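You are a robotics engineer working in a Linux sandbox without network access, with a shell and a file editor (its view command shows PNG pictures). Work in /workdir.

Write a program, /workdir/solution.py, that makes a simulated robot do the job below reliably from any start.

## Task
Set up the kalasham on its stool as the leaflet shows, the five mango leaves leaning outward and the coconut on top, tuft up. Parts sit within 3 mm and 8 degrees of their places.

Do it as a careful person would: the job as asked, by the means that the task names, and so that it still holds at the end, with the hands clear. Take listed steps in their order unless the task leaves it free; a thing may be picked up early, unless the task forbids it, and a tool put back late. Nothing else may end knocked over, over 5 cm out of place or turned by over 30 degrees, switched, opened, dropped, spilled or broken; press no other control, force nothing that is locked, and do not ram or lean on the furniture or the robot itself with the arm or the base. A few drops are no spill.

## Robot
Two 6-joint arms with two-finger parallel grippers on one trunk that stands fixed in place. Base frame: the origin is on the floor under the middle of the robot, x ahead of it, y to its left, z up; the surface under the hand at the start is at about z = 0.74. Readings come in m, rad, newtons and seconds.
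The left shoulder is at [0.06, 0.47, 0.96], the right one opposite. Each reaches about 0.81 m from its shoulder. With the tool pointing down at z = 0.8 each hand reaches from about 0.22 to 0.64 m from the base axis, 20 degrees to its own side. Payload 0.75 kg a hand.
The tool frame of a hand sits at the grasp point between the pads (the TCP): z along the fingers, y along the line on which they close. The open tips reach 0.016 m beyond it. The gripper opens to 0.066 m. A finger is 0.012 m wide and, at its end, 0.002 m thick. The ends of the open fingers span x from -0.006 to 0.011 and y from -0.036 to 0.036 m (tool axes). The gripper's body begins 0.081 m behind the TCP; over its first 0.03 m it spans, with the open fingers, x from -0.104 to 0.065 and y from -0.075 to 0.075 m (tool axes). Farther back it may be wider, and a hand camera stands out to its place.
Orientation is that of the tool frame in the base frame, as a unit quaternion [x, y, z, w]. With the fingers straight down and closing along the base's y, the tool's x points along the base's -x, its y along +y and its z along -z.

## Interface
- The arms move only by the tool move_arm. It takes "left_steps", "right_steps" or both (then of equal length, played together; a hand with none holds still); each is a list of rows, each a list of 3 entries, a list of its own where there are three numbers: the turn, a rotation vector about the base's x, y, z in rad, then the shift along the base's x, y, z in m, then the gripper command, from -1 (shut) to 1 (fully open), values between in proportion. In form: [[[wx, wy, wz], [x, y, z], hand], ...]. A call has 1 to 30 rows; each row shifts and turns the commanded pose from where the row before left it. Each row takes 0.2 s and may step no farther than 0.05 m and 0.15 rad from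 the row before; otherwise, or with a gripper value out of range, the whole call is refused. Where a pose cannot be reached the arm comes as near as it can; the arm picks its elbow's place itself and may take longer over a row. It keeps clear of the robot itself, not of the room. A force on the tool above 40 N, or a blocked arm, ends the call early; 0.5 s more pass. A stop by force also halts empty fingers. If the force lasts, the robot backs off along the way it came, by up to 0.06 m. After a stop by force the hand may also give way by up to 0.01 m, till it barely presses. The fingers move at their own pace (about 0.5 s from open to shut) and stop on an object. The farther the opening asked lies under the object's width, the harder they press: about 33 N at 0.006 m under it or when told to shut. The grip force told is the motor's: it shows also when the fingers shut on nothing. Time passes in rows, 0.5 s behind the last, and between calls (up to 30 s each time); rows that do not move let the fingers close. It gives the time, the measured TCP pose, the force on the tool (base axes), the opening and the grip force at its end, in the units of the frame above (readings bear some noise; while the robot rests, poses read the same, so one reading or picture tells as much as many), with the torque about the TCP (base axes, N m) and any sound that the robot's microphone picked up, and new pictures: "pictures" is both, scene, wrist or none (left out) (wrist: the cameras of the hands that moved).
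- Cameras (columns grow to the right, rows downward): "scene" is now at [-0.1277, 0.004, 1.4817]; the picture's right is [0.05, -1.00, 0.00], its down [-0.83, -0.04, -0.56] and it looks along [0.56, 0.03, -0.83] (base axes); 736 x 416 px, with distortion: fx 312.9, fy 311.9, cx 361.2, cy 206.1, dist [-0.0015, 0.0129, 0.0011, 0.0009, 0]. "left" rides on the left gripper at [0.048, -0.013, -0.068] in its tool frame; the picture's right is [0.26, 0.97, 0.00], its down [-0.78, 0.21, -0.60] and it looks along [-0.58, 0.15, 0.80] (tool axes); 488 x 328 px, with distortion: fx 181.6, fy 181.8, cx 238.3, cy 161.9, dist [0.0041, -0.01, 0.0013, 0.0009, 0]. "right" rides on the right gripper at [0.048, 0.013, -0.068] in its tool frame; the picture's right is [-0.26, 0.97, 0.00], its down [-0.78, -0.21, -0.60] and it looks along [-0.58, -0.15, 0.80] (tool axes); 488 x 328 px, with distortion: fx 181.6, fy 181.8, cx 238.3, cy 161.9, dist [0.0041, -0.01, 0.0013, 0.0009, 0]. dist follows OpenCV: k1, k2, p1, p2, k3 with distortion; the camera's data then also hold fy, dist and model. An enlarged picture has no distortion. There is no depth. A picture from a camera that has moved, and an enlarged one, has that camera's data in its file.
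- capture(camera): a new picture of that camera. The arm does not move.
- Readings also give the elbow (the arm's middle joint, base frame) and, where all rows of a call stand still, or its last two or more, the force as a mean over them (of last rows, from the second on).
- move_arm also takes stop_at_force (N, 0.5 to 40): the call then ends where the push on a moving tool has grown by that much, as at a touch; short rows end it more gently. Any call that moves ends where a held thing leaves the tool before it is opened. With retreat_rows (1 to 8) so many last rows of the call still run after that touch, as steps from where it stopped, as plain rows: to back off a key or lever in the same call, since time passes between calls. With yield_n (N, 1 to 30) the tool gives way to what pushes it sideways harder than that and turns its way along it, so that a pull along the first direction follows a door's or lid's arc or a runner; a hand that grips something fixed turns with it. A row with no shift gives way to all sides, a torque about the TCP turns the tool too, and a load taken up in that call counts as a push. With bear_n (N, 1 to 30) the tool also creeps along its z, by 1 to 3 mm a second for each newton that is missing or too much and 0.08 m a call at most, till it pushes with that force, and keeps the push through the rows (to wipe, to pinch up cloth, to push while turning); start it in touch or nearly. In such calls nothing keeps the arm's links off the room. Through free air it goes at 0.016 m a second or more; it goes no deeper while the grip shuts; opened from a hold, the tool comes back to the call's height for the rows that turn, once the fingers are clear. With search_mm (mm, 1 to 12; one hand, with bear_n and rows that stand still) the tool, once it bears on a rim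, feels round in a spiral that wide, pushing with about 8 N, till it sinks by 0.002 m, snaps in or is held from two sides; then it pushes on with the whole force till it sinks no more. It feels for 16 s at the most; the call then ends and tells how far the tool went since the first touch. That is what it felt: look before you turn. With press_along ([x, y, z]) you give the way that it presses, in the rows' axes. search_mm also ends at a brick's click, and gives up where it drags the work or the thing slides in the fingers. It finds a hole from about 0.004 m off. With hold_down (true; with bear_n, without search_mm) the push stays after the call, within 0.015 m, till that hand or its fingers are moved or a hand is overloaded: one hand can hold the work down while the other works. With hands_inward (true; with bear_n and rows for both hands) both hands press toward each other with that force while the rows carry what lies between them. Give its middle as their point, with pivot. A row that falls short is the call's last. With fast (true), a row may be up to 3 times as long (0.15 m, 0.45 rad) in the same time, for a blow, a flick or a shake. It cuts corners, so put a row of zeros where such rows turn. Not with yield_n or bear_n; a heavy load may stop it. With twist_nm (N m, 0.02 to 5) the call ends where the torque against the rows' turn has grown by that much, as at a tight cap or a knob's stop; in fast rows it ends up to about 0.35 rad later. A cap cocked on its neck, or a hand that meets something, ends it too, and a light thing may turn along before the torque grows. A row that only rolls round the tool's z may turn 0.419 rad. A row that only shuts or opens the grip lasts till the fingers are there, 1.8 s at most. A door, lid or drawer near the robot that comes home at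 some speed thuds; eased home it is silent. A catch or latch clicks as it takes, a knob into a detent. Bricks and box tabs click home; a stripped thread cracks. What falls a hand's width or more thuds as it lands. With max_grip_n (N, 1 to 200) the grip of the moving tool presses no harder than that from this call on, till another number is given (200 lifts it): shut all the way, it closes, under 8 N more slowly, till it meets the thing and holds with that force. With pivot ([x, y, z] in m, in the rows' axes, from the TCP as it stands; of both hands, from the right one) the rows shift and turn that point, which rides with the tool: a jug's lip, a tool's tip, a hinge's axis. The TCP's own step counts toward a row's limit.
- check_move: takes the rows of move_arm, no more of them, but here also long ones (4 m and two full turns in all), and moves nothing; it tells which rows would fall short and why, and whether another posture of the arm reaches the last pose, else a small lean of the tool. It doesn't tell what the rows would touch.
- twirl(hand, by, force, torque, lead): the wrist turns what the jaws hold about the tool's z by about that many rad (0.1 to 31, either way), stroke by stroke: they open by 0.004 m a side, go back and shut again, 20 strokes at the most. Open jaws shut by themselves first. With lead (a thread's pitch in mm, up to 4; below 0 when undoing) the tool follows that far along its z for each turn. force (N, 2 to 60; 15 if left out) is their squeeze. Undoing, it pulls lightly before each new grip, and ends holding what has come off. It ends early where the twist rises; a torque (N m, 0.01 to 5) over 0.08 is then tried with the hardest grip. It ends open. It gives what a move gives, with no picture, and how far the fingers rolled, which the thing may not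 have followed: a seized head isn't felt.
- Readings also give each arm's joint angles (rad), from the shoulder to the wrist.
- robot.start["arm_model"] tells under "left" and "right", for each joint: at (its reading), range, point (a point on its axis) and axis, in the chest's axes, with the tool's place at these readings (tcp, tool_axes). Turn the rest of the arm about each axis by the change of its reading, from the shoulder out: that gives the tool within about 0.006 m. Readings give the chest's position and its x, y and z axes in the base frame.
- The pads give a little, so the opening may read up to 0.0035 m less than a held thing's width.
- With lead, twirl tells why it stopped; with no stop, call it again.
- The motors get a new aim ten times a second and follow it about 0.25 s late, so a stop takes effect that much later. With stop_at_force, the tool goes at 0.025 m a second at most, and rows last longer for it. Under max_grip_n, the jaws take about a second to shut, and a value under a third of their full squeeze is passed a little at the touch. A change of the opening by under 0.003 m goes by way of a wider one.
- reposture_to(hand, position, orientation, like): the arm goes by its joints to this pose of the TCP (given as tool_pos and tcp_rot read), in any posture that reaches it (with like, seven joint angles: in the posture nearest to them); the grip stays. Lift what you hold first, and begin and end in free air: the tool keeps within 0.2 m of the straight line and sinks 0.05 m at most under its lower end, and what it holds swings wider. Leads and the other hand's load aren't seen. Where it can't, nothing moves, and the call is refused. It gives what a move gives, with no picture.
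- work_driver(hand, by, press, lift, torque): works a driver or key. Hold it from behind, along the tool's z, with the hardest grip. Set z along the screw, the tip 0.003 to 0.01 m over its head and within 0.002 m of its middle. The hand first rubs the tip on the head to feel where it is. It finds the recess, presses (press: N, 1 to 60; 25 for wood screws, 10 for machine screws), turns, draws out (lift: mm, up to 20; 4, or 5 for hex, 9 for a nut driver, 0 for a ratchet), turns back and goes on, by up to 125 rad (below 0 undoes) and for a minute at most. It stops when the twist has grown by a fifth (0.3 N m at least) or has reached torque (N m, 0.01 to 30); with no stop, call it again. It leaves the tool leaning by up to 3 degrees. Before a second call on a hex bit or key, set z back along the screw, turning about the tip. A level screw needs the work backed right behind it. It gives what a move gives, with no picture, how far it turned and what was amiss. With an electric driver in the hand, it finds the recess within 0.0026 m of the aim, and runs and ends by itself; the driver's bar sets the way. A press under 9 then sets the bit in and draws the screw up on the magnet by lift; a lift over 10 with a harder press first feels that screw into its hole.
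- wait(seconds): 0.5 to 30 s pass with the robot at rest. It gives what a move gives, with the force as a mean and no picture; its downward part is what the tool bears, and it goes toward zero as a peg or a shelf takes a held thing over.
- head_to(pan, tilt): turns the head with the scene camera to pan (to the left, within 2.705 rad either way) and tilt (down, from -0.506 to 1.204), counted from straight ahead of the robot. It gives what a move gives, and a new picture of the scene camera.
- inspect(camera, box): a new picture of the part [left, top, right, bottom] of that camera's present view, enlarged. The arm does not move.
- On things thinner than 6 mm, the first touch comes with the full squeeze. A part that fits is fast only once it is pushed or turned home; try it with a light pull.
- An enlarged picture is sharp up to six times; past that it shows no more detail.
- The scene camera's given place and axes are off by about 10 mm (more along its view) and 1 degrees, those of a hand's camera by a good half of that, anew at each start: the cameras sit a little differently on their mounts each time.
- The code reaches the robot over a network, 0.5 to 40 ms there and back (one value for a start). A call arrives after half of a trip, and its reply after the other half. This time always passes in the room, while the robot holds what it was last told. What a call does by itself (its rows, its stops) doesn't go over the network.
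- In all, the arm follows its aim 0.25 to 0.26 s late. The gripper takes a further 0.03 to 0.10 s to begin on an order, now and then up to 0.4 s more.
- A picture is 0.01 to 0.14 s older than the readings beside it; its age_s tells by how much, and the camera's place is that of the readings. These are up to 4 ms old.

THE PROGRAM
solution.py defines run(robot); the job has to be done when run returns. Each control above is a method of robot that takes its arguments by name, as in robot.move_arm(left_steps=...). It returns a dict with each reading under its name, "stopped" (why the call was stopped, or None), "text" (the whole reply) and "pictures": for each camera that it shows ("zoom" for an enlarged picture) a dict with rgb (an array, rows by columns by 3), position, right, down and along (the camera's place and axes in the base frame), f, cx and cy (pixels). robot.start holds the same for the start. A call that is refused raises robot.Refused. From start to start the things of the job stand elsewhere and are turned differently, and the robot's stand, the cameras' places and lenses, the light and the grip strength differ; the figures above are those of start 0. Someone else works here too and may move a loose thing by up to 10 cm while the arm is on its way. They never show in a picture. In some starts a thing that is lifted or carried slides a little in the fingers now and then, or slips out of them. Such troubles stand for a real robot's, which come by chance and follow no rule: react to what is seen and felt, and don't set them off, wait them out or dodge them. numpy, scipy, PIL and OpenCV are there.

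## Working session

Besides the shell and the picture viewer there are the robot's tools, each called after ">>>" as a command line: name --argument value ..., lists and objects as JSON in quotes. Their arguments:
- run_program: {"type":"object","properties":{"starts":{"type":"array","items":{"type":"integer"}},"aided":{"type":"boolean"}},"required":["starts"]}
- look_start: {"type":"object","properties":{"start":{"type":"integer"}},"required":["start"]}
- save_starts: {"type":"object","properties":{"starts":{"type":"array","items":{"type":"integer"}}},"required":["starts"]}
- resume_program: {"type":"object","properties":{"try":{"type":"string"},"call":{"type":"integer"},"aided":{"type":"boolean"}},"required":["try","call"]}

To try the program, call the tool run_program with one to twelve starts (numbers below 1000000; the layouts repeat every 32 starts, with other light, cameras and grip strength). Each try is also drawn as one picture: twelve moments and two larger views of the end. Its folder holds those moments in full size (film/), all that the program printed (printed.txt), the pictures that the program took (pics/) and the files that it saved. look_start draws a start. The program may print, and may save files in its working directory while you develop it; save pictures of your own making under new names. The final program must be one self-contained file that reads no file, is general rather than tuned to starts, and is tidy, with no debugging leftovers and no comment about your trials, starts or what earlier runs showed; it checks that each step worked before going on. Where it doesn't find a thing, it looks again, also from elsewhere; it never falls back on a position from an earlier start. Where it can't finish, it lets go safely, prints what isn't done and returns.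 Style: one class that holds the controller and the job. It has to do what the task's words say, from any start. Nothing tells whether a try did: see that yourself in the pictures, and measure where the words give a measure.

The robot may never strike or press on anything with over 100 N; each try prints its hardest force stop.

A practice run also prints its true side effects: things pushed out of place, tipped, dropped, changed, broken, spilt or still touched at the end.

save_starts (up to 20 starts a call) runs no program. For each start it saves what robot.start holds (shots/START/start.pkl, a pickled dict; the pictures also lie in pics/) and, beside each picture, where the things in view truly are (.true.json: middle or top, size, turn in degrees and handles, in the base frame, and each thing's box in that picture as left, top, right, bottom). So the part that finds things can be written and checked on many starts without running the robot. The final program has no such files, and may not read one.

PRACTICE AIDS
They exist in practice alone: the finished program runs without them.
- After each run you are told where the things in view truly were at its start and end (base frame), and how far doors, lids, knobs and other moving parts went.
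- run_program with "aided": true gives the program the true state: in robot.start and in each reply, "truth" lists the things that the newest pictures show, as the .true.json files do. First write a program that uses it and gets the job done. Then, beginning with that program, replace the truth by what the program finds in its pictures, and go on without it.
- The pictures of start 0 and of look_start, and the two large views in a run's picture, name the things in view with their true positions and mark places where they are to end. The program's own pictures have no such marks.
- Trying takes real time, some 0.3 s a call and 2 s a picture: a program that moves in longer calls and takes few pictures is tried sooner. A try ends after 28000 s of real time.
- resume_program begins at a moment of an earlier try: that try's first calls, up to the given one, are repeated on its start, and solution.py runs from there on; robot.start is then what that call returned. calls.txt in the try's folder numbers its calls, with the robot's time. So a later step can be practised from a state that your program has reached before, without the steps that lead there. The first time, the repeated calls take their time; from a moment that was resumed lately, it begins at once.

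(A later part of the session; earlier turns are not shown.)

```bash
cd /workdir; cat src/g_grasps.py src/m_core.py src/n_route.py src/o_calib.py
```

```text
# ---------------------------------------------------------------- grasps and seats

LEAVES = tuple(f'leaf{number}' for number in range(1, 6))
PARTS = ('ring', 'pot', 'marigold', 'collar') + LEAVES + ('coconut',)
FURNITURE = ('table', 'board', 'wall', 'trunk')
# For each part: what it sits on, how high, and how far above its seat it is lined up and let go (mm).
SEATS = dict(ring=('stool', 5.0, 11, 0), pot=('ring', 6.3, 10, 0), marigold=('pot', 73.2, 42, 35),
             collar=('pot', 83.0, 21, 0), leaf=('collar', 19.0, 19, 0), coconut=('collar', 13.0, 16, 0))
SOCKETS = frame(spin(2, np.arange(5) * 72 * DEG)) @ frame(p=(44.5 * MM, 0, 0))
FINGERTIP = np.array([3, 0, 16]) * MM
STANDOFF, LIFT = 60 * MM, 60 * MM
DETOUR = 4.0


def kind_of(name):
    return name.rstrip('0123456789')


def back(T, distance):
    """Tool frames drawn back along their fingers."""
    return T @ frame(p=-distance * UP)


def raised(T, height):
    return shifted(T, height * UP)


def symmetries(kind):
    """The turns that leave a part looking the same."""
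    count = dict(leaf=1, collar=5).get(kind, 24)
    turns = spin(2, np.arange(count) * 2 * np.pi / count)
    return frame(np.vstack([turns, turns @ spin(0, np.pi)]) if kind in ('ring', 'marigold') else turns)


def pinches(kind, shape):
    """Ways to pinch a part (mm, degrees): point, closing line, approach, turns about the closing line,
    depths of the fingertips, width and cost."""
    leans = (0, 15, -15, 30, -30, 42, -42)
    if kind == 'ring':
        return [((32.5 - abs(lean) / 40, lean * (0.115 + abs(lean) / 420), 5), EX, -UP, (lean,), (7, 4), 5 + abs(lean) / 10,
                 (lean / 45) ** 2) for lean in leans]
    if kind == 'pot':
        flare = spin(1, 38 * DEG)
        return ([((0, 0, 84 - turn / 7), EY, EX, (turn,), (4,), 61, POT[0] + abs(turn) / 30) for turn in (-8, 0, 8, 15, 21)]
                + [((29.6, 0, 94.6), flare[:, 0], -flare[:, 2], leans[:5], (5, 3), 4, POT[1])])
    if kind == 'marigold':
        return [((43.8, 0, 0), spin(1, a * DEG)[:, 0], -spin(1, a * DEG)[:, 2], leans, (5, 3), 16, a / 100)
                for a in (0, 10, 20)]
    if kind == 'collar':
        between = heading(36 * DEG)
        return [((44.5, 0, 28), EX, -UP, leans, (6, 3.5), 9, 0), ((44.5, 0, 28), EY, -UP, leans + (55,), (6, 3.5), 14.4, 0.3),
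                ((21.4, 0, 6), EX, UP, leans[:5], (6, 3.5), 3, 1), (45 * between + 17.5 * UP, UP, -between, leans[:3], (6,), 3, 1)]
    if kind == 'coconut':
        return [((0, 0, 119), EY, -UP, range(0, 121, 15), (10, 6), 28, 0)]
    found = [((0, 0, 19), EX, EY, (0, 30, -30, 180, 150, 210), (6, 3.5), 3, 1.5),
             ((0, 0, 19), EY, EX, range(-15, 76, 15), (6, 3.5), 8, 1.5)]
    for i in (28, 56, 84, 112):
        point, along = shape['spine'][i] / MM, shape['along'][i]
        found.append((point, np.cross(along, EY), EY, range(-45, 226, 15), (6, 0, -5), 2, i / 200))
        if 40 < i < 90:
            found.append((point, EY, np.cross(EY, along), range(-45, 46, 15), (6, 3), 2 * shape['half'][i] / MM, 1.0))
    return found


def make_grasps(kind, shape):
    """Arrays of grasps: "at" (the tool in the part's frame), "opening", "width" and "cost"."""
    rows = []
    for point, closing, approach, turns, depths, width, cost in pinches(kind, shape):
        for turn, depth, roll in zip(*combinations(turns, depths, (1, -1))):
            R = axes(rot(closing * turn * DEG) @ approach, roll * closing)
            opening = min((width + dict(collar=12, pot=12).get(kind, 16)) * MM, WIDEST)
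            rows.append((frame(R, np.array(point) * MM + depth * MM * R[:, 2] - R @ FINGERTIP), opening, width * MM,
                         cost + (depths[0] - depth) / 14))
    return dict(zip(('at', 'opening', 'width', 'cost'), map(np.array, zip(*rows))))


def subset(grasps, which):
    return {key: column[which] for key, column in grasps.items()}


def all_round(kind, grasps):
    """The grasps with all their like ones; "holds" is the tool's frame once the fingers have shut.

    A leaf is light enough to roll into fingers that meet it askew."""
    if kind != 'leaf':
        turns = symmetries(kind)
        turn, number = combinations(range(len(turns)), range(len(grasps['at'])))
        at = turns[turn] @ grasps['at'][number]
        return dict(subset(grasps, number), at=at, holds=at, number=number)
    skew, number = combinations((0, 14, -14, 28, -28), range(len(grasps['at'])))
    grasps = subset(grasps, number)
    at, tips = grasps['at'], carry(grasps['at'], FINGERTIP)
    R = Rotation.from_rotvec(unit(np.cross(at[:, :3, 1], EY)) * (skew * DEG)[:, None]).as_matrix()
    return subset(dict(grasps, at=frame(R @ at[:, :3, :3], tips - R @ at[:, :3, :3] @ FINGERTIP), holds=at, number=number,
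                       opening=grasps['opening'] + np.abs(skew) * 0.35 * MM, cost=grasps['cost'] + (skew / 28) ** 2),
                  (skew == 0) | (np.abs(at[:, 1, 1]) < 0.5))


POT = [0.0, 0.5]


# ---------------------------------------------------------------- the controller and the job

class Setback(Exception):
    """A step didn't work out; the job looks again and goes on from what it sees."""


class Kalasham:
    """Builds the kalasham: it looks, plans, moves, and checks each step in its pictures."""

    def __init__(self, robot):
        self.robot, self.reply = robot, robot.start
        self.random = np.random.default_rng(1)
        self.lens = {name: robot.start['pictures'][name] for name in ('scene',) + HANDS}
        self.mount = {hand: inverse(self.read_frame(hand)) @ camera_frame(self.lens[hand]) for hand in HANDS}
        self.nominal = {hand: make_arm(hand, self.mount[hand]) for hand in HANDS}
        self.arm = dict(self.nominal)
        self.head = camera_frame(self.lens['scene'])
        self.opening = {hand: WIDEST for hand in HANDS}
        self.held = {hand: None for hand in HANDS}
        self.wanted, self.drag, self.aim = {}, {}, {}
        for hand in HANDS:
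            self.start_over(hand)
        self.shapes = make_shapes()
        self.grasps = {kind: make_grasps(kind, self.shapes[kind]) for kind in SEATS}
        self.at = dict(trunk=np.eye(4))
        self.white = {}
        self.done = []

    # ------------------------------------------------------------ readings and motion

    def read_frame(self, hand):
        return frame(Rotation.from_quat(self.reply[hand + '_tcp_rot']).as_matrix(), self.reply[hand + '_tool_pos'])

    def posture(self, hand, read=None):
        """The motor angles, from the tool's frame as it is read, which is finer than the joint readings."""
        joints = np.delete(self.reply[hand + '_joint angles'], 2) * np.where([1, 0, 0, 1, 0, 1], -SIDE[hand], 1)
        if abs(joints[4]) < 0.1:
            return joints
        read = self.read_frame(hand) if read is None else read
        return joints + wrap(postures(self.nominal[hand], read, np.sign(joints[4])) - joints)

    def tool(self, hand):
        """Where the tool really is."""
        return linkage(self.arm[hand], self.posture(hand))[0]

    def width(self, hand):
        return self.reply[hand + '_grip_width']

    def reach(self, hand, T):
        """The posture for a tool frame."""
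        q = postures(self.arm[hand], T)
        if np.min(slack(q)) < -0.05:
            raise Setback(f'the {hand} hand cannot reach there')
        return q

    def asked(self, hand, q):
        """The frame to ask for, so that the soft joints come to a posture."""
        arm = self.nominal[hand]
        return linkage(arm, q + FRICTION * self.drag[hand] + SAG * levers(arm, q, -0.1 * UP))[0]

    def start_over(self, hand):
        """Takes the arm's present posture for the one that it was sent to."""
        self.wanted[hand], self.drag[hand] = self.posture(hand), np.zeros(6)
        self.learn(hand, 0)

    def learn(self, hand, share):
        """Allows for a share of the last miss in the moves that follow."""
        self.aim[hand] = self.asked(hand, self.wanted[hand] + share * (self.posture(hand) - self.wanted[hand]))

    def play(self, hand, way, still=0, **options):
        """Sends postures as rows, one each, and then rows that stand still."""
        grip = float(np.clip(2 * self.opening[hand] / WIDEST - 1, -1, 1))
        rows = []
        for q in way:
            self.drag[hand] = np.clip(self.drag[hand] + (q - self.wanted[hand]) / 0.004, -1, 1)
            last, T = self.aim[hand], self.asked(hand, q)
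            self.wanted[hand], self.aim[hand] = q, T
            turn, shift = rotvec(T[:3, :3] @ last[:3, :3].T), (T - last)[:3, 3]
            count = int(max(length(turn) / 0.148, length(shift) / 0.049)) + 1
            rows += [[(turn / count).tolist(), (shift / count).tolist(), grip]] * count
        rows += [[[0, 0, 0], [0, 0, 0], grip]] * still
        for first in range(0, len(rows), 30):
            self.reply = self.robot.move_arm(**{hand + '_steps': rows[first:first + 30]}, **options)
            if self.reply['stopped'] or 'out of reach' in self.reply['text']:
                self.start_over(hand)
                raise Setback(f'the {hand} arm stopped: {self.reply["stopped"] or "out of reach"}')

    def paced(self, hand, corners, pace=1.0):
        """Postures a row apart along a way from the last one through the corners, eased at both ends."""
        corners = np.vstack([self.wanted[hand], corners])
        fine = np.vstack([np.linspace(a, b, 24, endpoint=False) for a, b in zip(corners, corners[1:])] + [corners[-1]])
        T = linkage(self.nominal[hand], fine)[0]
        turn = length(rotvec(T[1:, :3, :3] @ np.swapaxes(T[:-1, :3, :3], 1, 2)))
        cost = np.max([length(np.diff(T[:, :3, 3], axis=0)) / 0.04, turn / 0.13,
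                       np.abs(np.diff(fine, axis=0)).max(1) / 0.16], 0) / pace
        done = np.r_[0, np.cumsum(cost + 1e-9)]
        count = int(np.ceil(done[-1] + 0.7))
        shares = np.minimum(0.5 + 0.5 * np.minimum(np.arange(count), np.arange(count)[::-1]), 1)
        shares = shares if shares.sum() >= done[-1] else np.r_[shares[:1], 1, shares[1:]]
        at = np.cumsum(shares) / shares.sum() * done[-1]
        return np.column_stack([np.interp(at, done, column) for column in fine.T])

    def move(self, hand, corners, pace=1.0, still=0):
        self.play(hand, self.paced(hand, corners, pace), still)

    def glide(self, hand, *frames, pace=0.15, still=1):
        """Moves the tool slowly and straight through frames near by."""
        self.move(hand, self.reach(hand, np.array(frames)), pace, still)

    def miss(self, hand, goal, point):
        """How far a point that rides with the tool is from where a tool frame would have it."""
        return carry(self.tool(hand), point) - carry(goal, point)

    def settle(self, hand, goal, onward, point=FINGERTIP, limit=0.8 * MM):
        """Brings the tool exactly to a frame, each joint running up the way that it will go on."""
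        q, line = self.reach(hand, goal), unit((onward - goal)[:3, 3])
        run_up = np.where(self.reach(hand, onward) > q, -RUN_UP, RUN_UP)
        sideways = self.across(hand, q, q + run_up, point, line)
        run_up = run_up * np.clip(6 * MM / sideways, 0.6, 1)
        for attempt in range(6):
            way = list(self.paced(hand, q + run_up, 0.4))
            self.play(hand, way + [q + run_up * share for share in (1, 0.65, 0.3, 0)], still=2)
            off = self.miss(hand, goal, point)
            if length(off - 0.6 * line * (off @ line)) < limit * (1 + attempt / 8):
                break
            self.learn(hand, 1 if attempt == 0 else 0.6)

    def across(self, hand, a, b, point, line):
        return length(np.cross(np.diff(carry(linkage(self.arm[hand], [a, b])[0], point), axis=0)[0], line))

    def grip(self, hand, opening):
        self.opening[hand] = min(opening, WIDEST)
        self.play(hand, [], still=5)

    # ------------------------------------------------------------ looking

    def eye(self, camera):
        """A view without a picture: what the camera would show now."""
        blind = [part for hand in HANDS for part in self.limbs(hand)[:1 if hand == camera else None]]
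        view = dict(lens_view(self.lens[camera], self.head), camera=camera, blind=blind)
        if camera != 'scene':
            view.update(q=self.posture(camera), T=self.tool(camera) @ self.arm[camera]['mount'])
        return view

    def look(self, camera, points=None, box=None):
        """An enlarged picture that holds the points, as a view from where the camera really is."""
        eye = self.eye(camera)
        size = np.array(eye['rgb'].shape[1::-1])
        if points is not None:
            uv = np.clip(project(eye, points), 0, size)
            half = np.clip(((uv.max(0) - uv.min(0)) / 2 / size).max(), 1 / 12, 0.5) * size
            middle = np.clip((uv.max(0) + uv.min(0)) / 2, half, size - half)
            box = np.r_[middle - half, middle + half]
        box = [int(round(x)) for x in ((0, 0, *size) if box is None else box)]
        picture = self.robot.inspect(camera=camera, box=box)['pictures']['zoom']
        return dict(eye, **lens_view(picture, eye['T']), white=self.white.get(camera))

    def overview(self):
        """The whole work area through the head's camera, put together from enlarged pictures."""
        size = np.array(self.lens['scene']['rgb'].shape[1::-1])
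        uv = np.clip(project(self.eye('scene'), WORK_AREA), 0, size)
        tile = size // 4
        counts = np.ceil((uv.max(0) - uv.min(0)) / (tile - 4)).astype(int)
        low = np.minimum(uv.min(0), size - tile)
        high = np.maximum(uv.max(0) - tile, low)
        corners = np.column_stack(combinations(*[np.linspace(*span) for span in zip(low, high, counts)])).astype(int)
        return mosaic([self.look('scene', box=np.r_[corner, corner + tile]) for corner in corners])

    # ------------------------------------------------------------ keeping clear

    def shape(self, name):
        return self.shapes[kind_of(name)]

    def holder(self, name):
        return next((hand for hand in HANDS if self.held[hand] and self.held[hand][0] == name), None)

    def where(self, name):
        """A thing's frame, also while it is held."""
        hand = self.holder(name)
        return self.at[name] if hand is None else self.tool(hand) @ self.held[hand][1]

    def note(self, name, T):
        if kind_of(name) in ('ring', 'marigold') and T[2, 2] < 0:
            T = T @ frame(spin(0, np.pi))
        hand = self.holder(name)
        if hand is None:
            self.at[name] = T
        else:
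            self.held[hand] = (name, inverse(self.tool(hand)) @ T)

    def middle(self, name):
        return carry(self.where(name), self.shape(name)['middle'])

    def solids(self, *but):
        """The things that stand or lie somewhere, with their frames."""
        return [(self.shape(name), T) for name, T in self.at.items() if name not in but]

    def limbs(self, hand, q=None, opening=None):
        """An arm's parts with their frames, the fingers first."""
        T, elbow = linkage(self.arm[hand], self.posture(hand) if q is None else q)
        wrist = carry(T, -WRIST_TO_TCP * UP)
        return [(make_fingers(self.width(hand) if opening is None else opening), T), (make_housing(), T),
                (make_limb(elbow, wrist), np.eye(4)), (make_limb(self.arm[hand]['shoulder'], elbow), np.eye(4))]

    def loads(self, *but):
        """What the hands hold, with its frames."""
        return [(self.shape(held[0]), self.where(held[0])) for held in self.held.values() if held and held[0] not in but]

    def obstacles(self, hand):
        return self.solids() + self.limbs(OTHER[hand]) + self.loads(*(self.held[hand] or ())[:1])

    def clearance(self, hand, q, things, opening=None, carried=None):
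        """For each posture, the room that the arm has beyond what it should have."""
        T, elbow = linkage(self.arm[hand], q)
        if opening is None:
            opening = max(self.width(hand), self.opening[hand])
        forearm = np.linspace(elbow, carry(T, -WRIST_TO_TCP * UP), 7, axis=-2)
        free = np.minimum(gripper_room(T, opening, things), room(forearm, things, 0.08).min(-1) - 0.05)
        if carried is not None:
            free = np.minimum(free, room(carry(T @ carried[1], self.shape(carried[0])['sparse']), things).min(-1) - 4 * MM)
        return free

    def way_clear(self, hand, a, b, things, least):
        """Whether the straight way between postures is clear; only near its ends may it be as tight as least."""
        far = travel(a, b)
        q = np.linspace(a, b, int(far / 0.012) + 2)
        for part in (slice(2, None, 5), slice(None)):
            from_end = np.minimum(travel(q[part], least[0]), travel(q[part], least[1]))
            needed = np.minimum(least[2] + 0.15 * from_end, 10 * MM)
            if (self.clearance(hand, q[part], things, carried=self.held[hand]) < needed).any():
                return False
        return True

    def route(self, hand, goal):
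        """Corners of a clear way to a posture, or None."""
        start, things = self.posture(hand), self.obstacles(hand)
        tightest = self.clearance(hand, np.array([start, goal]), things, carried=self.held[hand]).min()
        least = (start, goal, min(tightest - 2 * MM, 0))
        if self.way_clear(hand, start, goal, things, least):
            return [goal]
        reached = ([[start]], [[goal]])
        for attempt in range(160):
            mine, theirs = reached[attempt % 2], reached[1 - attempt % 2]
            way = mine[self.random.integers(len(mine))] if attempt > 40 else mine[0]
            step = self.random.normal([0, -0.3, 0, 0, 0, 0], [0.12, 0.15, 0.25, 0.2, 0.25, 0.2])
            step += self.random.uniform(0, 0.3) * (rest_posture(hand) - way[-1])
            via = np.clip(way[-1] + step * self.random.uniform(0.4, 1 + attempt / 60), LOWEST, HIGHEST)
            if not self.way_clear(hand, way[-1], via, things, least):
                continue
            mine.append(way + [via])
            for rest in sorted(theirs, key=lambda other: travel(other[-1], via))[:3]:
                if self.way_clear(hand, via, rest[-1], things, least):
                    corners = way + [via] + rest[::-1]
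                    return (corners[::-1] if attempt % 2 else corners)[1:]
        return None

    def go(self, hand, goal, still=0):
        """Takes an arm to a posture, round whatever is in the way."""
        if travel(goal, self.wanted[hand]) < 1e-3 and not still:
            return
        corners = self.route(hand, goal)
        if corners is None:
            raise Setback(f'no clear way for the {hand} arm')
        self.move(hand, corners, 0.7 if self.held[hand] else 1.0, still)
        if still:
            self.learn(hand, 0.5)

    def rest(self, hand):
        self.go(hand, rest_posture(hand))

    def viewpoints(self, hand, target, near, far, lowest, count=1500):
        """Postures within reach from which a hand's camera sees a point ahead of its fingers."""
        rise, distance = self.random.uniform(lowest, 85 * DEG, count), self.random.uniform(near, far, (count, 1))
        out = heading(self.random.uniform(0, 2 * np.pi, count)) * np.cos(rise)[:, None] + np.sin(rise)[:, None] * UP
        R = axes(-out, self.random.standard_normal((count, 3))) @ spin(0, -self.random.uniform(12, 24, count) * DEG)
        q = postures(self.arm[hand], frame(R, target + out * distance) @ inverse(self.arm[hand]['mount']))
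        return q[slack(q) > 0.08]

    # ------------------------------------------------------------ calibration

    def telling_postures(self, hand, count):
        """Postures whose views of the stool tell most about an arm's errors."""
        stool = self.at['stool']
        q = self.viewpoints(hand, stool[:3, 3], 0.19, 0.3, 35 * DEG, 3000)
        q = q[(np.abs(q[:, 3]) < 2.2) & (np.abs(q[:, 5]) < 2.6)][:250]
        q = q[self.clearance(hand, q, self.obstacles(hand) + [(make_block((400, 600, 75)), frame(p=(0.55, 0, 0.8)))]) > 0.012]

        def sights(errors):
            arm = make_arm(hand, self.mount[hand], errors * ERROR_SPREAD)
            P = into(linkage(arm, q)[0] @ arm['mount'], stool_dots(stool)[::4])
            return (P[..., :2] / P[..., 2:]).reshape(len(q), -1)

        size = len(ERROR_SPREAD)
        J = np.stack([sights(0.01 * step) - sights(0 * step) for step in np.eye(size)], -1) / (0.01 * 0.002)
        gains, known, chosen = np.swapaxes(J, 1, 2) @ J, np.eye(size), []
        for _ in range(count):
            worth = np.linalg.slogdet(known + gains)[1]
            worth[chosen] = -np.inf
            chosen.append(worth.argmax())
            known = known + gains[chosen[-1]]
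        return list(q[chosen])

    def calibrate(self):
        """Learns from the stool's dots how the arms and cameras differ from what their readings say."""
        head = camera_frame(self.lens['scene'])
        sightings = []

        def sight(camera, leeway):
            stool = self.at['stool']
            view = self.look(camera, carry(stool, box_skin(0, np.array([55 * MM + leeway] * 2 + [MM]), 1)))
            found = match_dots(view, stool, 2 * leeway)
            if found is not None:
                sightings.append((view, *found))
                self.arm, self.head, self.at['stool'], misfit = calibrated(sightings, self.mount, head, stool)
            return found is not None

        if not sight('scene', 10 * MM):
            return False
        for hand in HANDS:
            seen = 0
            for _ in range(3):
                todo = self.telling_postures(hand, 8 - seen)
                while todo:
                    q = todo.pop(int(np.argmin(travel(np.array(todo), self.posture(hand)))))
                    with suppress(Setback):
                        self.go(hand, q, still=3)
                        seen += sight(hand, (30 if seen < 3 else 12) * MM)
                if seen >= 7:
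                    break
            self.rest(hand)
            if seen < 5:
                return False
        return True
```

```bash
cd /workdir; cat src/q_plan.py src/r_skills.py src/t_job.py dev/rec.py dev/t1.py
```

```text
    # ------------------------------------------------------------ planning

    def seats(self, name):
        """The frames that a part may have in its place."""
        kind = kind_of(name)
        base = self.at[SEATS[kind][0]] @ frame(p=SEATS[kind][1] * MM * UP)
        if kind == 'leaf':
            taken = [self.at[other][:3, 3] for other in self.done if other in LEAVES and other != name]
            return np.array([T for T in base @ SOCKETS if all(length(T[:3, 3] - p) > 25 * MM for p in taken)])
        # One socket is to face the robot, as nearly as can be with a leaf pointing to a side of the stool.
        facing = spin(2, np.pi + wrap(bearing(self.at['stool'][:3, 0]), 18 * DEG))
        return frame(facing @ symmetries(kind)[:, :3, :3], base[:3, 3])

    def next_seats(self, name):
        """The seats to choose from now: the far sockets come first, as other leaves would bar the way to them."""
        seats = self.seats(name)
        far = seats[:, 0, 3] > self.at['collar'][0, 3] + 20 * MM if name in LEAVES else np.zeros(len(seats), bool)
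        return seats[far] if far.any() else seats

    def seat_for(self, name):
        """The seat that is nearest to a part as it is now."""
        seats, T = self.seats(name), self.where(name)
        seat = seats[length((seats - T).reshape(-1, 16)).argmin()]
        if kind_of(name) in ('leaf', 'collar'):
            return seat
        return frame(swing(T[:3, 2], seat[:3, 2]) @ T[:3, :3], seat[:3, 3])

    def ease(self, hand, ways, things, opening):
        """What it costs the tool to pass each row of frames: infinite where joints or room don't allow it."""
        q = postures(self.arm[hand], np.stack(ways, 1))
        spare = np.minimum(slack(q).min(1), 0.9 - np.ptp(q, axis=1).max(1))
        free, opening = np.where(spare > 0.04, 1.0, 0.0), np.broadcast_to(opening, len(q))
        for key in range(len(ways)):
            live = np.flatnonzero(free > 0)
            free[live] = np.minimum(free[live], self.clearance(hand, q[live, key], things, opening[live]))
        return np.where(free > 0, np.exp(-np.abs(spare) / 0.15) + np.exp(-np.abs(free) / (2.5 * MM)), np.inf)

    def placing(self, hand, name, holds, widths, goals=None):
        """The cost of setting a part down, for each way to hold it and each goal (its seats if none are given)."""
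        _, _, above, drop = SEATS[kind_of(name)] if goals is None else (None, 0, 10, 0)
        goals = self.next_seats(name) if goals is None else goals
        tools = raised(goals @ holds[:, None], drop * MM).reshape(-1, 4, 4)
        ways = [tools, raised(tools, (above - drop) * MM), raised(tools, (above - drop + 30) * MM), back(tools, 20 * MM),
                back(tools, 45 * MM)]
        opening = np.repeat(np.minimum(widths + 10 * MM, WIDEST), len(goals))
        return self.ease(hand, ways, self.solids(name), opening).reshape(len(holds), len(goals))

    def best_grasp(self, name, T, hands=HANDS, loyalty=0.3):
        """The cost, hand and grasp to take a part at a frame; best is one that can seat it without a change of grip."""
        kind = kind_of(name)
        grasps = all_round(kind, self.grasps[kind])
        things = self.solids(name) + [(self.shape(name), T)]
        tools, best = T @ grasps['at'], (np.inf, None, None)
        for hand in hands:
            cost = self.ease(hand, [back(tools, far) for far in (0, 10 * MM, 25 * MM, STANDOFF)], things, grasps['opening'])
            cost[slack(postures(self.arm[hand], raised(tools, LIFT))) < 0.04] = np.inf
            numbers = np.unique(grasps['number'][cost < np.inf])
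            onward, usable = np.full(len(self.grasps[kind]['at']), DETOUR), subset(self.grasps[kind], numbers)
            onward[numbers] = self.placing(hand, name, usable['at'], usable['width']).min(1, initial=DETOUR)
            way = travel(postures(self.arm[hand], back(tools, STANDOFF)), self.wanted[hand])
            cost += grasps['cost'] + onward[grasps['number']] + loyalty * way
            i = cost.argmin()
            if cost[i] < best[0]:
                best = (cost[i], hand, subset(grasps, i))
        return best

    def meeting(self, giver):
        """A posture in which a hand can pass on what it holds, and the other hand's grasp; or None."""
        (name, G), taker = self.held[giver], OTHER[giver]
        grasps, giving = self.grasps[kind_of(name)], inverse(G)
        gripper = [(make_fingers(self.width(giver) + 12 * MM), giving), (make_housing(), giving)]
        free = np.min([gripper_room(back(grasps['at'], far), grasps['opening'], gripper) for far in (0, 20 * MM)], 0)
        own = np.min([gripper_room(back(grasps['at'], far), grasps['opening'], [(self.shape(name), np.eye(4))])
                      for far in (0, 20 * MM)], 0)
        keep = (free > 4 * MM) & (own > 2 * MM)
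        grasps = subset(grasps, keep)
        cost = grasps['cost'] + np.exp(1 - free[keep] / (4 * MM))
        cost += self.placing(taker, name, grasps['at'], grasps['width']).min(1, initial=DETOUR)
        grasps, cost = subset(grasps, np.argsort(cost)[:24]), np.sort(cost)[:24]
        spots = self.random.uniform((0.33, -0.3, 0.86), (0.55, 0.3, 1.0), (5000, 3))
        spots = spots[length((spots - self.at['stool'][:3, 3])[:, :2]) > 0.17]
        R = Rotation.from_quat(self.random.standard_normal((len(spots), 4))).as_matrix()
        frames = frame(R, spots - R @ self.shape(name)['middle'])
        frames = frames[slack(postures(self.arm[giver], frames @ giving)) > 0.15]
        mine, theirs = postures(self.arm[giver], frames @ giving), postures(self.arm[taker], frames[:, None] @ grasps['at'])
        total = (cost + np.exp(-slack(theirs) / 0.15) + (np.exp(-slack(mine) / 0.15) + 2 * frames[:, 2, 3]
                                                         + 0.3 * travel(mine, self.wanted[giver]))[:, None])
        for i, j in zip(*np.unravel_index(np.argsort(total, None)[:60], total.shape)):
            grasp, tool = subset(grasps, j), frames[i:i + 1] @ giving
            taking = frames[i:i + 1] @ grasp['at']
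            if (self.ease(taker, [taking, back(taking, STANDOFF)], self.solids() + self.limbs(giver, mine[i])[2:], WIDEST)
                    + self.ease(giver, [tool, back(tool, STANDOFF)], self.solids(), WIDEST))[0] < np.inf:
                return mine[i], dict(grasp, holds=grasp['at'])
        return None

    def spare_place(self, hand):
        """A frame on the felt at which a hand can set its load down and it can be taken up better; or None."""
        name, G = self.held[hand]
        shape, board = self.shape(name), self.at['board']
        R = spin(2, np.arange(12) * 30 * DEG) @ spin(1, RESTS[kind_of(name)][0][0] * DEG)
        if kind_of(name) in ('ring', 'marigold'):
            R = np.vstack([R, R @ spin(0, np.pi)])
        height = -((shape['skin'] - shape['middle']) @ R[0, 2]).min()
        x, y = combinations(np.linspace(-0.12, 0.12, 7), np.linspace(-0.34, 0.34, 18))
        spots = carry(board, np.column_stack([x, y, 0 * x + height]))
        rim = spots[:, None] + circle(shape['reach'] * 0.8, 5 * MM - height, 16)[0]
        spots = spots[room(np.hstack([rim, spots[:, None]]), self.solids(*FURNITURE), 0.05).min(1) > 12 * MM]
        goals = frame(R, spots[:, None] - R @ shape['middle']).reshape(-1, 4, 4)
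        cost = self.placing(hand, name, inverse(G)[None], np.array([self.width(hand)]), goals).reshape(len(spots), -1)
        usable = np.flatnonzero(cost.min(1) < np.inf)
        near = length(spots[usable] - self.at['stool'][:3, 3]) + self.random.uniform(0, 0.12, len(usable))
        options = [(cost[i].min(), goals[i * len(R) + cost[i].argmin()]) for i in usable[np.argsort(near)[:10]]]
        return min(options, key=lambda option: option[0] + self.best_grasp(name, option[1], loyalty=0)[0],
                   default=(0, None))[1]

    # ------------------------------------------------------------ taking, passing and setting down

    def approach(self, hand, name, grasp):
        """Brings the open fingers before a part and looks at it again with that hand's camera."""
        self.opening[hand] = grasp['opening']
        self.go(hand, self.reach(hand, back(self.where(name) @ grasp['at'], STANDOFF)), still=3)
        own, head = self.views((hand, 'scene'), self.extent(name), name)
        worth, = self.measure({name: doubt(3 * MM, 4 * DEG)}, [dict(own, doubt=doubt(0, 0)), dict(head, doubt=VIEW_DOUBT[1])])
        if worth < SURE:
            raise Setback(f'the {kind_of(name)} is not where it was')

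    def pinch(self, hand, tool, grasp):
        """Goes in to a tool frame and shuts the fingers."""
        self.opening[hand] = grasp['opening']
        self.settle(hand, back(tool, 22 * MM), tool, limit=1.1 * MM)
        self.glide(hand, back(tool, 11 * MM), tool, still=2)
        self.grip(hand, 0)
        if not -6 * MM < self.width(hand) - grasp['width'] < 6 * MM:
            width = self.width(hand)
            self.let_go(hand, grasp['opening'])
            raise Setback(f'the fingers shut to {width / MM:.0f} mm instead of {grasp["width"] / MM:.0f}')

    def let_go(self, hand, opening):
        """Opens the fingers and draws them back."""
        if self.held[hand] is not None:
            name = self.held[hand][0]
            if self.held[OTHER[hand]] is None or self.held[OTHER[hand]][0] != name:
                self.at[name] = self.where(name)
        self.held[hand] = None
        self.grip(hand, opening)
        tool = linkage(self.arm[hand], self.wanted[hand])[0]
        way = np.array([back(tool, far * MM) for far in (10, 20, 32, 45)])
        self.glide(hand, *way[slack(postures(self.arm[hand], way)) > -0.05], pace=0.25)

    def take(self, name):
        """Picks a loose part up. Gives the hand that holds it."""
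        _, hand, grasp = self.best_grasp(name, self.at[name])
        for _ in range(3):
            if hand is None:
                raise Setback(f'there is no way to grasp the {kind_of(name)}')
            self.rest(OTHER[hand])
            self.approach(hand, name, grasp)
            seen = self.at[name]
            sunk = lowered(self.shape(name), seen, -UP, self.ground())[2, 3] - seen[2, 3]
            sunk = sunk if -3 * MM < sunk < 6 * MM else 0
            self.at[name] = raised(seen, sunk)
            looker, (_, hand, grasp) = hand, self.best_grasp(name, self.at[name], loyalty=3)
            if hand == looker and travel(postures(self.arm[hand], back(seen @ grasp['at'], STANDOFF)), self.wanted[hand]) < 0.1:
                break
        else:
            raise Setback(f'no grasp of the {kind_of(name)} stays possible')
        self.pinch(hand, seen @ grasp['at'], grasp)
        if name in self.done:
            self.done.remove(name)
        del self.at[name]
        self.held[hand] = (name, inverse(grasp['holds']))
        tool = self.tool(hand)
        self.glide(hand, raised(tool, 20 * MM), raised(tool, LIFT), pace=0.25, still=3)
        self.learn(hand, 0.7)
        if not self.check_load(hand):
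            self.glide(hand, raised(tool, 20 * MM), raised(tool, 3 * MM), pace=0.25)
            self.let_go(hand, grasp['opening'])
            raise Setback(f'the {kind_of(name)} is not in the hand as it should be')
        return hand

    def check_load(self, hand):
        """Measures how a part lies in the fingers. Gives whether it was seen there."""
        name, G = self.held[hand]
        tool, shape = self.tool(hand), self.shape(name)
        tips = carry(tool, FINGERTIP)
        views = self.views((hand, 'scene'), self.extent(name, 30 * MM), name)
        views = [dict(views[0], doubt=doubt(0.3 * MM, 0)), dict(views[1], doubt=VIEW_DOUBT[1])]
        best = dict(worth=0)
        for swung in (0, 18, -18, 36, -36, 60, -60, 90, -90):
            T = turned(tool @ G, tool[:3, 1] * swung * DEG, tips)
            spread = swinging(tool, carry(T, shape['middle']), 2 * MM, 7 * DEG)
            (result,), moved = fit([(shape, T, spread)], views)
            best = max(best, self.rated(name, result, moved), key=lambda item: item['worth'])
            if best['worth'] > 0.55:
                break
        if best['worth'] > SURE:
            self.note(name, best['T'])
        return best['worth'] > SURE

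    def pass_over(self, giver):
        """Passes a leaf to the other hand. Gives whether a way to do so was found."""
        name, taker = self.held[giver][0], OTHER[giver]
        plan = self.meeting(giver)
        if plan is None:
            return False
        q, grasp = plan
        self.rest(taker)
        self.go(giver, q, still=3)
        self.approach(taker, name, grasp)
        self.pinch(taker, self.where(name) @ grasp['at'], grasp)
        self.held[taker] = (name, inverse(grasp['holds']))
        self.let_go(giver, self.width(giver) + 12 * MM)
        self.rest(giver)
        if not self.check_load(taker):
            raise Setback('the leaf was not passed on as it should be')
        return True

    def put_down(self, hand):
        """Sets a hand's load down on the felt."""
        name, G = self.held[hand]
        goal = self.spare_place(hand)
        if goal is None:
            raise Setback(f'there is no place to put the {kind_of(name)} down')
        tool = goal @ inverse(G)
        self.go(hand, self.reach(hand, raised(tool, 40 * MM)), still=3)
        self.settle(hand, raised(tool, 12 * MM), tool, limit=2 * MM)
        self.glide(hand, raised(tool, -MM), still=2)
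        self.let_go(hand, self.width(hand) + 10 * MM)

    def fitting_views(self, name, cameras):
        """Views of a part together with what it is to sit on."""
        support = SEATS[kind_of(name)][0]
        points = np.vstack([self.extent(name, 8 * MM), self.extent(support, 5 * MM)])
        return self.views(cameras, points, name, support)

    def place(self, hand, seat):
        """Lines a held part up over its seat, by what two cameras see, lowers it and lets it go."""
        name, watcher = self.held[hand][0], OTHER[hand]
        shape = self.shape(name)
        support, _, above, drop = SEATS[kind_of(name)]

        def tool_at(height):
            return raised(seat, height * MM) @ inverse(self.held[hand][1])

        self.go(hand, self.reach(hand, tool_at(above + 30)), still=2)
        arm = [limb for height in (above + 30, drop) for limb in self.limbs(hand, self.reach(hand, tool_at(height)))]
        arm += self.limbs(hand, self.reach(hand, back(tool_at(drop), 45 * MM)))[1:]
        parts = [(shape, raised(seat, above * MM)), (self.shape(support), self.at[support])]
        focus = carry(raised(seat, (above - 4) * MM), UP * shape['skin'][:, 2].min())
        cameras = ('scene', watcher) if self.watch(watcher, parts, focus, self.solids(support) + arm) else ('scene', hand)
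        for attempt in range(6):
            height, point = above + (14 if attempt == 0 else 0), self.held[hand][1][:3, 3]
            self.settle(hand, tool_at(height), tool_at(drop), point, (2.5 if attempt == 0 else 0.8) * MM)
            spreads = {name: doubt(2.5 * MM, 4 * DEG) if attempt == 0 else doubt(1.5 * MM, 2 * DEG),
                       support: doubt(1.5 * MM, 0.3 * DEG if support in ('stool', 'ring') else DEG)}
            if min(self.measure(spreads, self.fitting_views(name, cameras))) < SURE:
                raise Setback(f'the {kind_of(name)} and the {support} cannot be made out together')
            seat = self.seat_for(name)
            T = self.where(name)
            if attempt and length((T - seat)[:2, 3]) < (0.8 + 0.15 * attempt) * MM and gap(T, seat)[1] < 2.5 * DEG:
                break
        self.glide(hand, tool_at((above + drop) / 2), tool_at(drop), pace=0.12, still=2)
        self.let_go(hand, self.width(hand) + 10 * MM)
        return cameras

    def seated(self, name, cameras):
        """Measures a part on its support. Gives whether it sits well."""
        support = SEATS[kind_of(name)][0]
        self.at[name] = self.seat_for(name)
        spreads = {name: doubt(3 * MM, 5 * DEG), support: doubt(MM, 0.3 * DEG if support in ('stool', 'ring') else DEG)}
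        worth, _ = self.measure(spreads, self.fitting_views(name, cameras), 3)
        T, seat = self.at[name], self.seat_for(name)
        far = max(length(carry(T, point) - carry(seat, point)) for point in (0 * UP, self.shape(name)['middle']))
        return worth > SURE and far < 2.5 * MM and gap(T, seat)[1] < 5 * DEG

    # ------------------------------------------------------------ the job

    def fetch(self, name):
        """Gets the part, or one like it, into a hand."""
        alike = [other for other in PARTS if kind_of(other) == kind_of(name) and other not in self.done]
        if not any(other in self.at for other in alike):
            self.search(name)
        for _ in range(2):
            alike = [other for other in alike if other in self.at]
            if not alike:
                raise Setback(f'the {kind_of(name)} is not where it was')
            name = min(alike, key=lambda other: self.best_grasp(other, self.at[other])[0]) if len(alike) > 1 else alike[0]
            if _ == 0:
                alike = self.locate(name)
        self.take(name)

    def advance(self, name):
        """Takes the job one step toward having a part in its place."""
        hand = next((hand for hand in HANDS if self.held[hand]), None)
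        if hand is None:
            return self.fetch(name)
        name, G = self.held[hand]
        cost, = self.placing(hand, name, inverse(G)[None], np.array([self.width(hand)]))
        if cost.min() < np.inf:
            cameras = self.place(hand, self.next_seats(name)[cost.argmin()])
            if not self.seated(name, cameras):
                raise Setback(f'the {kind_of(name)} does not sit well')
            self.done.append(name)
        elif name not in LEAVES or not self.pass_over(hand):
            self.put_down(hand)



# ======== development harness
import pickle, time, sys, os, traceback, copy
np.set_printoptions(precision=3, suppress=True, linewidth=170)
TRUE=dict(ring='pot ring',pot='kalasham pot',marigold='marigold',collar='collar',coconut='coconut',leaf='mango',stool='stool')
STATE=('arm','head','mount','nominal','at','held','opening','wanted','drag','aim','white','done','reply','lens','random')
class Recorder:
    def __init__(s,robot):
        s.robot=robot; s.start=robot.start; s.Refused=robot.Refused; s.n=0; s.file=open('log.pkl','wb'); s.truth={}; s.keep(robot.start); s.put('start',{},robot.start)
    def keep(s,r):
        if r.get('truth'): s.truth=r['truth']
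    def put(s,name,kw,r):
        r=dict(r); r['pictures']={c:{k:v for k,v in p.items() if k!='rgb'} for c,p in r.get('pictures',{}).items()}
        pickle.dump((name,kw,r),s.file); s.file.flush()
    def __getattr__(s,name):
        def call(**kw):
            r=getattr(s.robot,name)(**kw); s.n+=1; s.put(name,kw,r); s.keep(r)
            odd=[l for l in r.get('text','').split('\n') if 'reach' in l or 'sound' in l or 'hear' in l or 'microphone' in l]
            if r.get('stopped') or odd:
                with open('log.txt','a') as f: print('!! call',s.n,r.get('stopped'),odd,file=f)
            return r
        return call
def true(robot,name): return [t for t in robot.start['truth'] if name in t['name']]
def slim(view): return {k:v for k,v in view.items() if k not in('tones','blind','hsv')}
def drawn(view,items,size=330):
    im=np.ascontiguousarray(view['rgb'][...,::-1]); al=[outline(view,sh,T,[it for j,it in enumerate(items) if j!=k]) for k,(sh,T) in enumerate(items)]
    a=np.vstack([project(view,carry(T,sh['sparse'])) for sh,T in items]); a=np.clip(a,0,im.shape[1::-1]); c=(a.min(0)+a.max(0))/2; h=max((a.max(0)-a.min(0)).max()/2*1.25,20); k=size/2/h
    im=cv2.warpAffine(im,np.column_stack([k*np.eye(2),size/2-k*c]),(size,size),flags=cv2.INTER_CUBIC)
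    for P,uv,n,kind in al:
        for p in uv: cv2.circle(im,tuple(int(x*16) for x in (p-c)*k+size/2),12,(255,255,0),-1,cv2.LINE_AA,4)
    return im
_mf,_ml=make_fingers,make_limb
def make_fingers(o): return dict(_mf(o),tag=('make_fingers',o))
def make_limb(a,b): return dict(_ml(a,b),tag=('make_limb',a,b))
class Dev(Kalasham):
    def say(s,*a):
        with open('log.txt','a') as f: print('%4d %4.0fs'%(s.robot.n,s.reply['clock']),*a,file=f)
    def look(s,*a,**k):
        v=super().look(*a,**k); v['call']=s.robot.n; return v
    def packed(s,v):
        names={id(x):n for n,x in s.shapes.items()}
        d={k:v[k] for k in('T','f','c','camera','q','white','doubt','call') if k in v}
        d['blind']=[(names.get(id(x)) or x.get('tag',('make_housing',)),T) for x,T in v['blind']]
        if v['rgb'].shape[1]>800: d['rgb']=v['rgb']
        return d
    def state(s):
        d={k:getattr(s,k) for k in vars(s) if k not in('robot','shapes','grasps')}; d['reply']={k:v for k,v in s.reply.items() if k!='pictures'}
        d['lens']={c:dict(p,rgb=np.zeros(p['rgb'].shape[:2]+(0,),np.uint8)) for c,p in s.lens.items()}; return d
    def snap(s,tag,*args):
        os.makedirs('snap',exist_ok=True); pickle.dump((s.state(),args,s.robot.truth),open('snap/%04d_%s.pkl'%(s.robot.n,tag),'wb'))
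    def versus(s,name):
        t=[x for x in s.robot.truth if TRUE.get(kind_of(name),'?') in x['name']]
        if not t or not(name in s.at or s.holder(name)): return ''
        c=s.middle(name)+getattr(s,'gauge',0); x=min(t,key=lambda x:length(c-x['centre'])); T=s.where(name)
        return 'err%s tilt %.0f/%d'%(((c-x['centre'])*1000).round().astype(int),angle(T[:3,2],UP)/DEG,x['tilt'])
    def picture(s,tag,names,views):
        items=[(s.shape(n),s.where(n)) for n in names if n in s.at or s.holder(n)]
        if items: os.makedirs('fits',exist_ok=True); cv2.imwrite('fits/%04d_%s.jpg'%(s.robot.n,tag),np.hstack([drawn(v,items) for v in views]),[1,88])
    def rated(s,name,result,views):
        r=super().rated(name,result,views); s.__dict__.setdefault('_r',[]).append((r,views)); return r
    def state(s,f=state):
        d=f(s); d.pop('_r',None); return d
    def best_rated(s,step=1):
        r=s.__dict__.pop('_r'); i=max(range(0,len(r),step),key=lambda i:r[i][0]['worth']); return r[i:i+step],len(r)//step
    def measure(s,spreads,views,*a):
        old={n:s.where(n) for n in spreads}; s.snap('measure',spreads,[s.packed(v) for v in views]); w=super().measure(spreads,views,*a); R,tries=s.best_rated(len(spreads))
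        for n,(r,v) in zip(spreads,R): s.say('  fit',n,'%.2f'%r['worth'],' '.join('%.2f/%d'%x for x in r['per_view']),'moved %.1fmm %.1f°'%(length(carry(old[n],s.shape(n)['middle'])-carry(r['T'],s.shape(n)['middle']))*1000,angle(old[n][:3,2],r['T'][:3,2])/DEG),s.versus(n))
        s.picture(list(spreads)[0],spreads,R[0][1]); return w
    def check_load(s,hand):
        name,G=s.held[hand]; s.snap('load',hand); ok=super().check_load(hand); ((r,v),),tries=s.best_rated(); D=inverse(s.tool(hand))@r['T']
        s.say('  load',name,'%.2f'%r['worth'],' '.join('%.2f/%d'%x for x in r['per_view']),'tries',tries,'shift',((carry(D@inverse(G),FINGERTIP)-FINGERTIP)*1000).round(1),'turn',(rotvec((D@inverse(G))[:3,:3])/DEG).round(),'w %.1f'%(s.width(hand)*1000),s.versus(name))
        s.picture('load',[name],v); return ok
    def see(s,view,kind,near=None):
        s.snap('see',kind,near); f=super().see(view,kind,near); s.say('  see',kind,view['camera'],[n+' '+s.versus(n) for n in f]); s.picture('see'+kind,f,[view]); return f
    def settle(s,hand,goal,onward,point=FINGERTIP,*a,**k):
        n=s.robot.n; super().settle(hand,goal,onward,point,*a,**k); s.say('  settle x%d'%(s.robot.n-n),(s.miss(hand,goal,point)*1000).round(1))
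    def grip(s,hand,opening):
        goal=linkage(s.arm[hand],s.wanted[hand])[0]; a=s.miss(hand,goal,FINGERTIP); super().grip(hand,opening)
        s.say('  grip',hand,'miss',(a*1000).round(1),'->',(s.miss(hand,goal,FINGERTIP)*1000).round(1),'w %.1f'%(s.width(hand)*1000),'F',s.reply[hand+'_finger_force'],'lean %.0f'%(angle(goal[:3,2],-UP)/DEG))
    def approach(s,hand,name,g): s.say('approach',hand,name,'w%.0f'%(g['width']*1000),'tip',(carry(g['at'],FINGERTIP)*1000).round(),'cost %.1f'%g['cost']); super().approach(hand,name,g)
    def place(s,hand,seat): s.say('place',hand,s.held[hand][0]); return super().place(hand,seat)
    def put_down(s,hand): s.say('put down',hand); return super().put_down(hand)
    def pass_over(s,hand): s.say('pass',hand); return super().pass_over(hand)
    def seated(s,name,*a):
        ok=super().seated(name,*a); T,S=s.at[name],s.seat_for(name); s.say('SEATED' if ok else 'NOT SEATED',name,((T-S)[:3,3]*1000).round(1),'%.1f°'%(gap(T,S)[1]/DEG)); return ok
    def calibrate(s):
        ok=super().calibrate(); t=[x for x in s.robot.start.get('truth',[]) if 'stool' in x['name']]
        if t: s.gauge=np.r_[(t[0]['centre']-s.at['stool'][:3,3])[:2],0]
        s.say('calibrated',ok,getattr(s,'gauge',None)); return ok
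    def advance(s,name): s.snap('advance',name); return super().advance(name)
def run(robot):
    POT[:]=[0,3] if int(robot.start['pictures']['scene']['f']*100)%2 else [3,0]
    k=Dev(Recorder(robot)); t0=time.process_time(); k.prepare(); fails=0
    while fails<2 and len(k.done)<4:
        try: k.advance([n for n in PARTS if n not in k.done][0])
        except Setback as e: k.say('SETBACK',e); fails+=1
    k.say('cpu',time.process_time()-t0)
```

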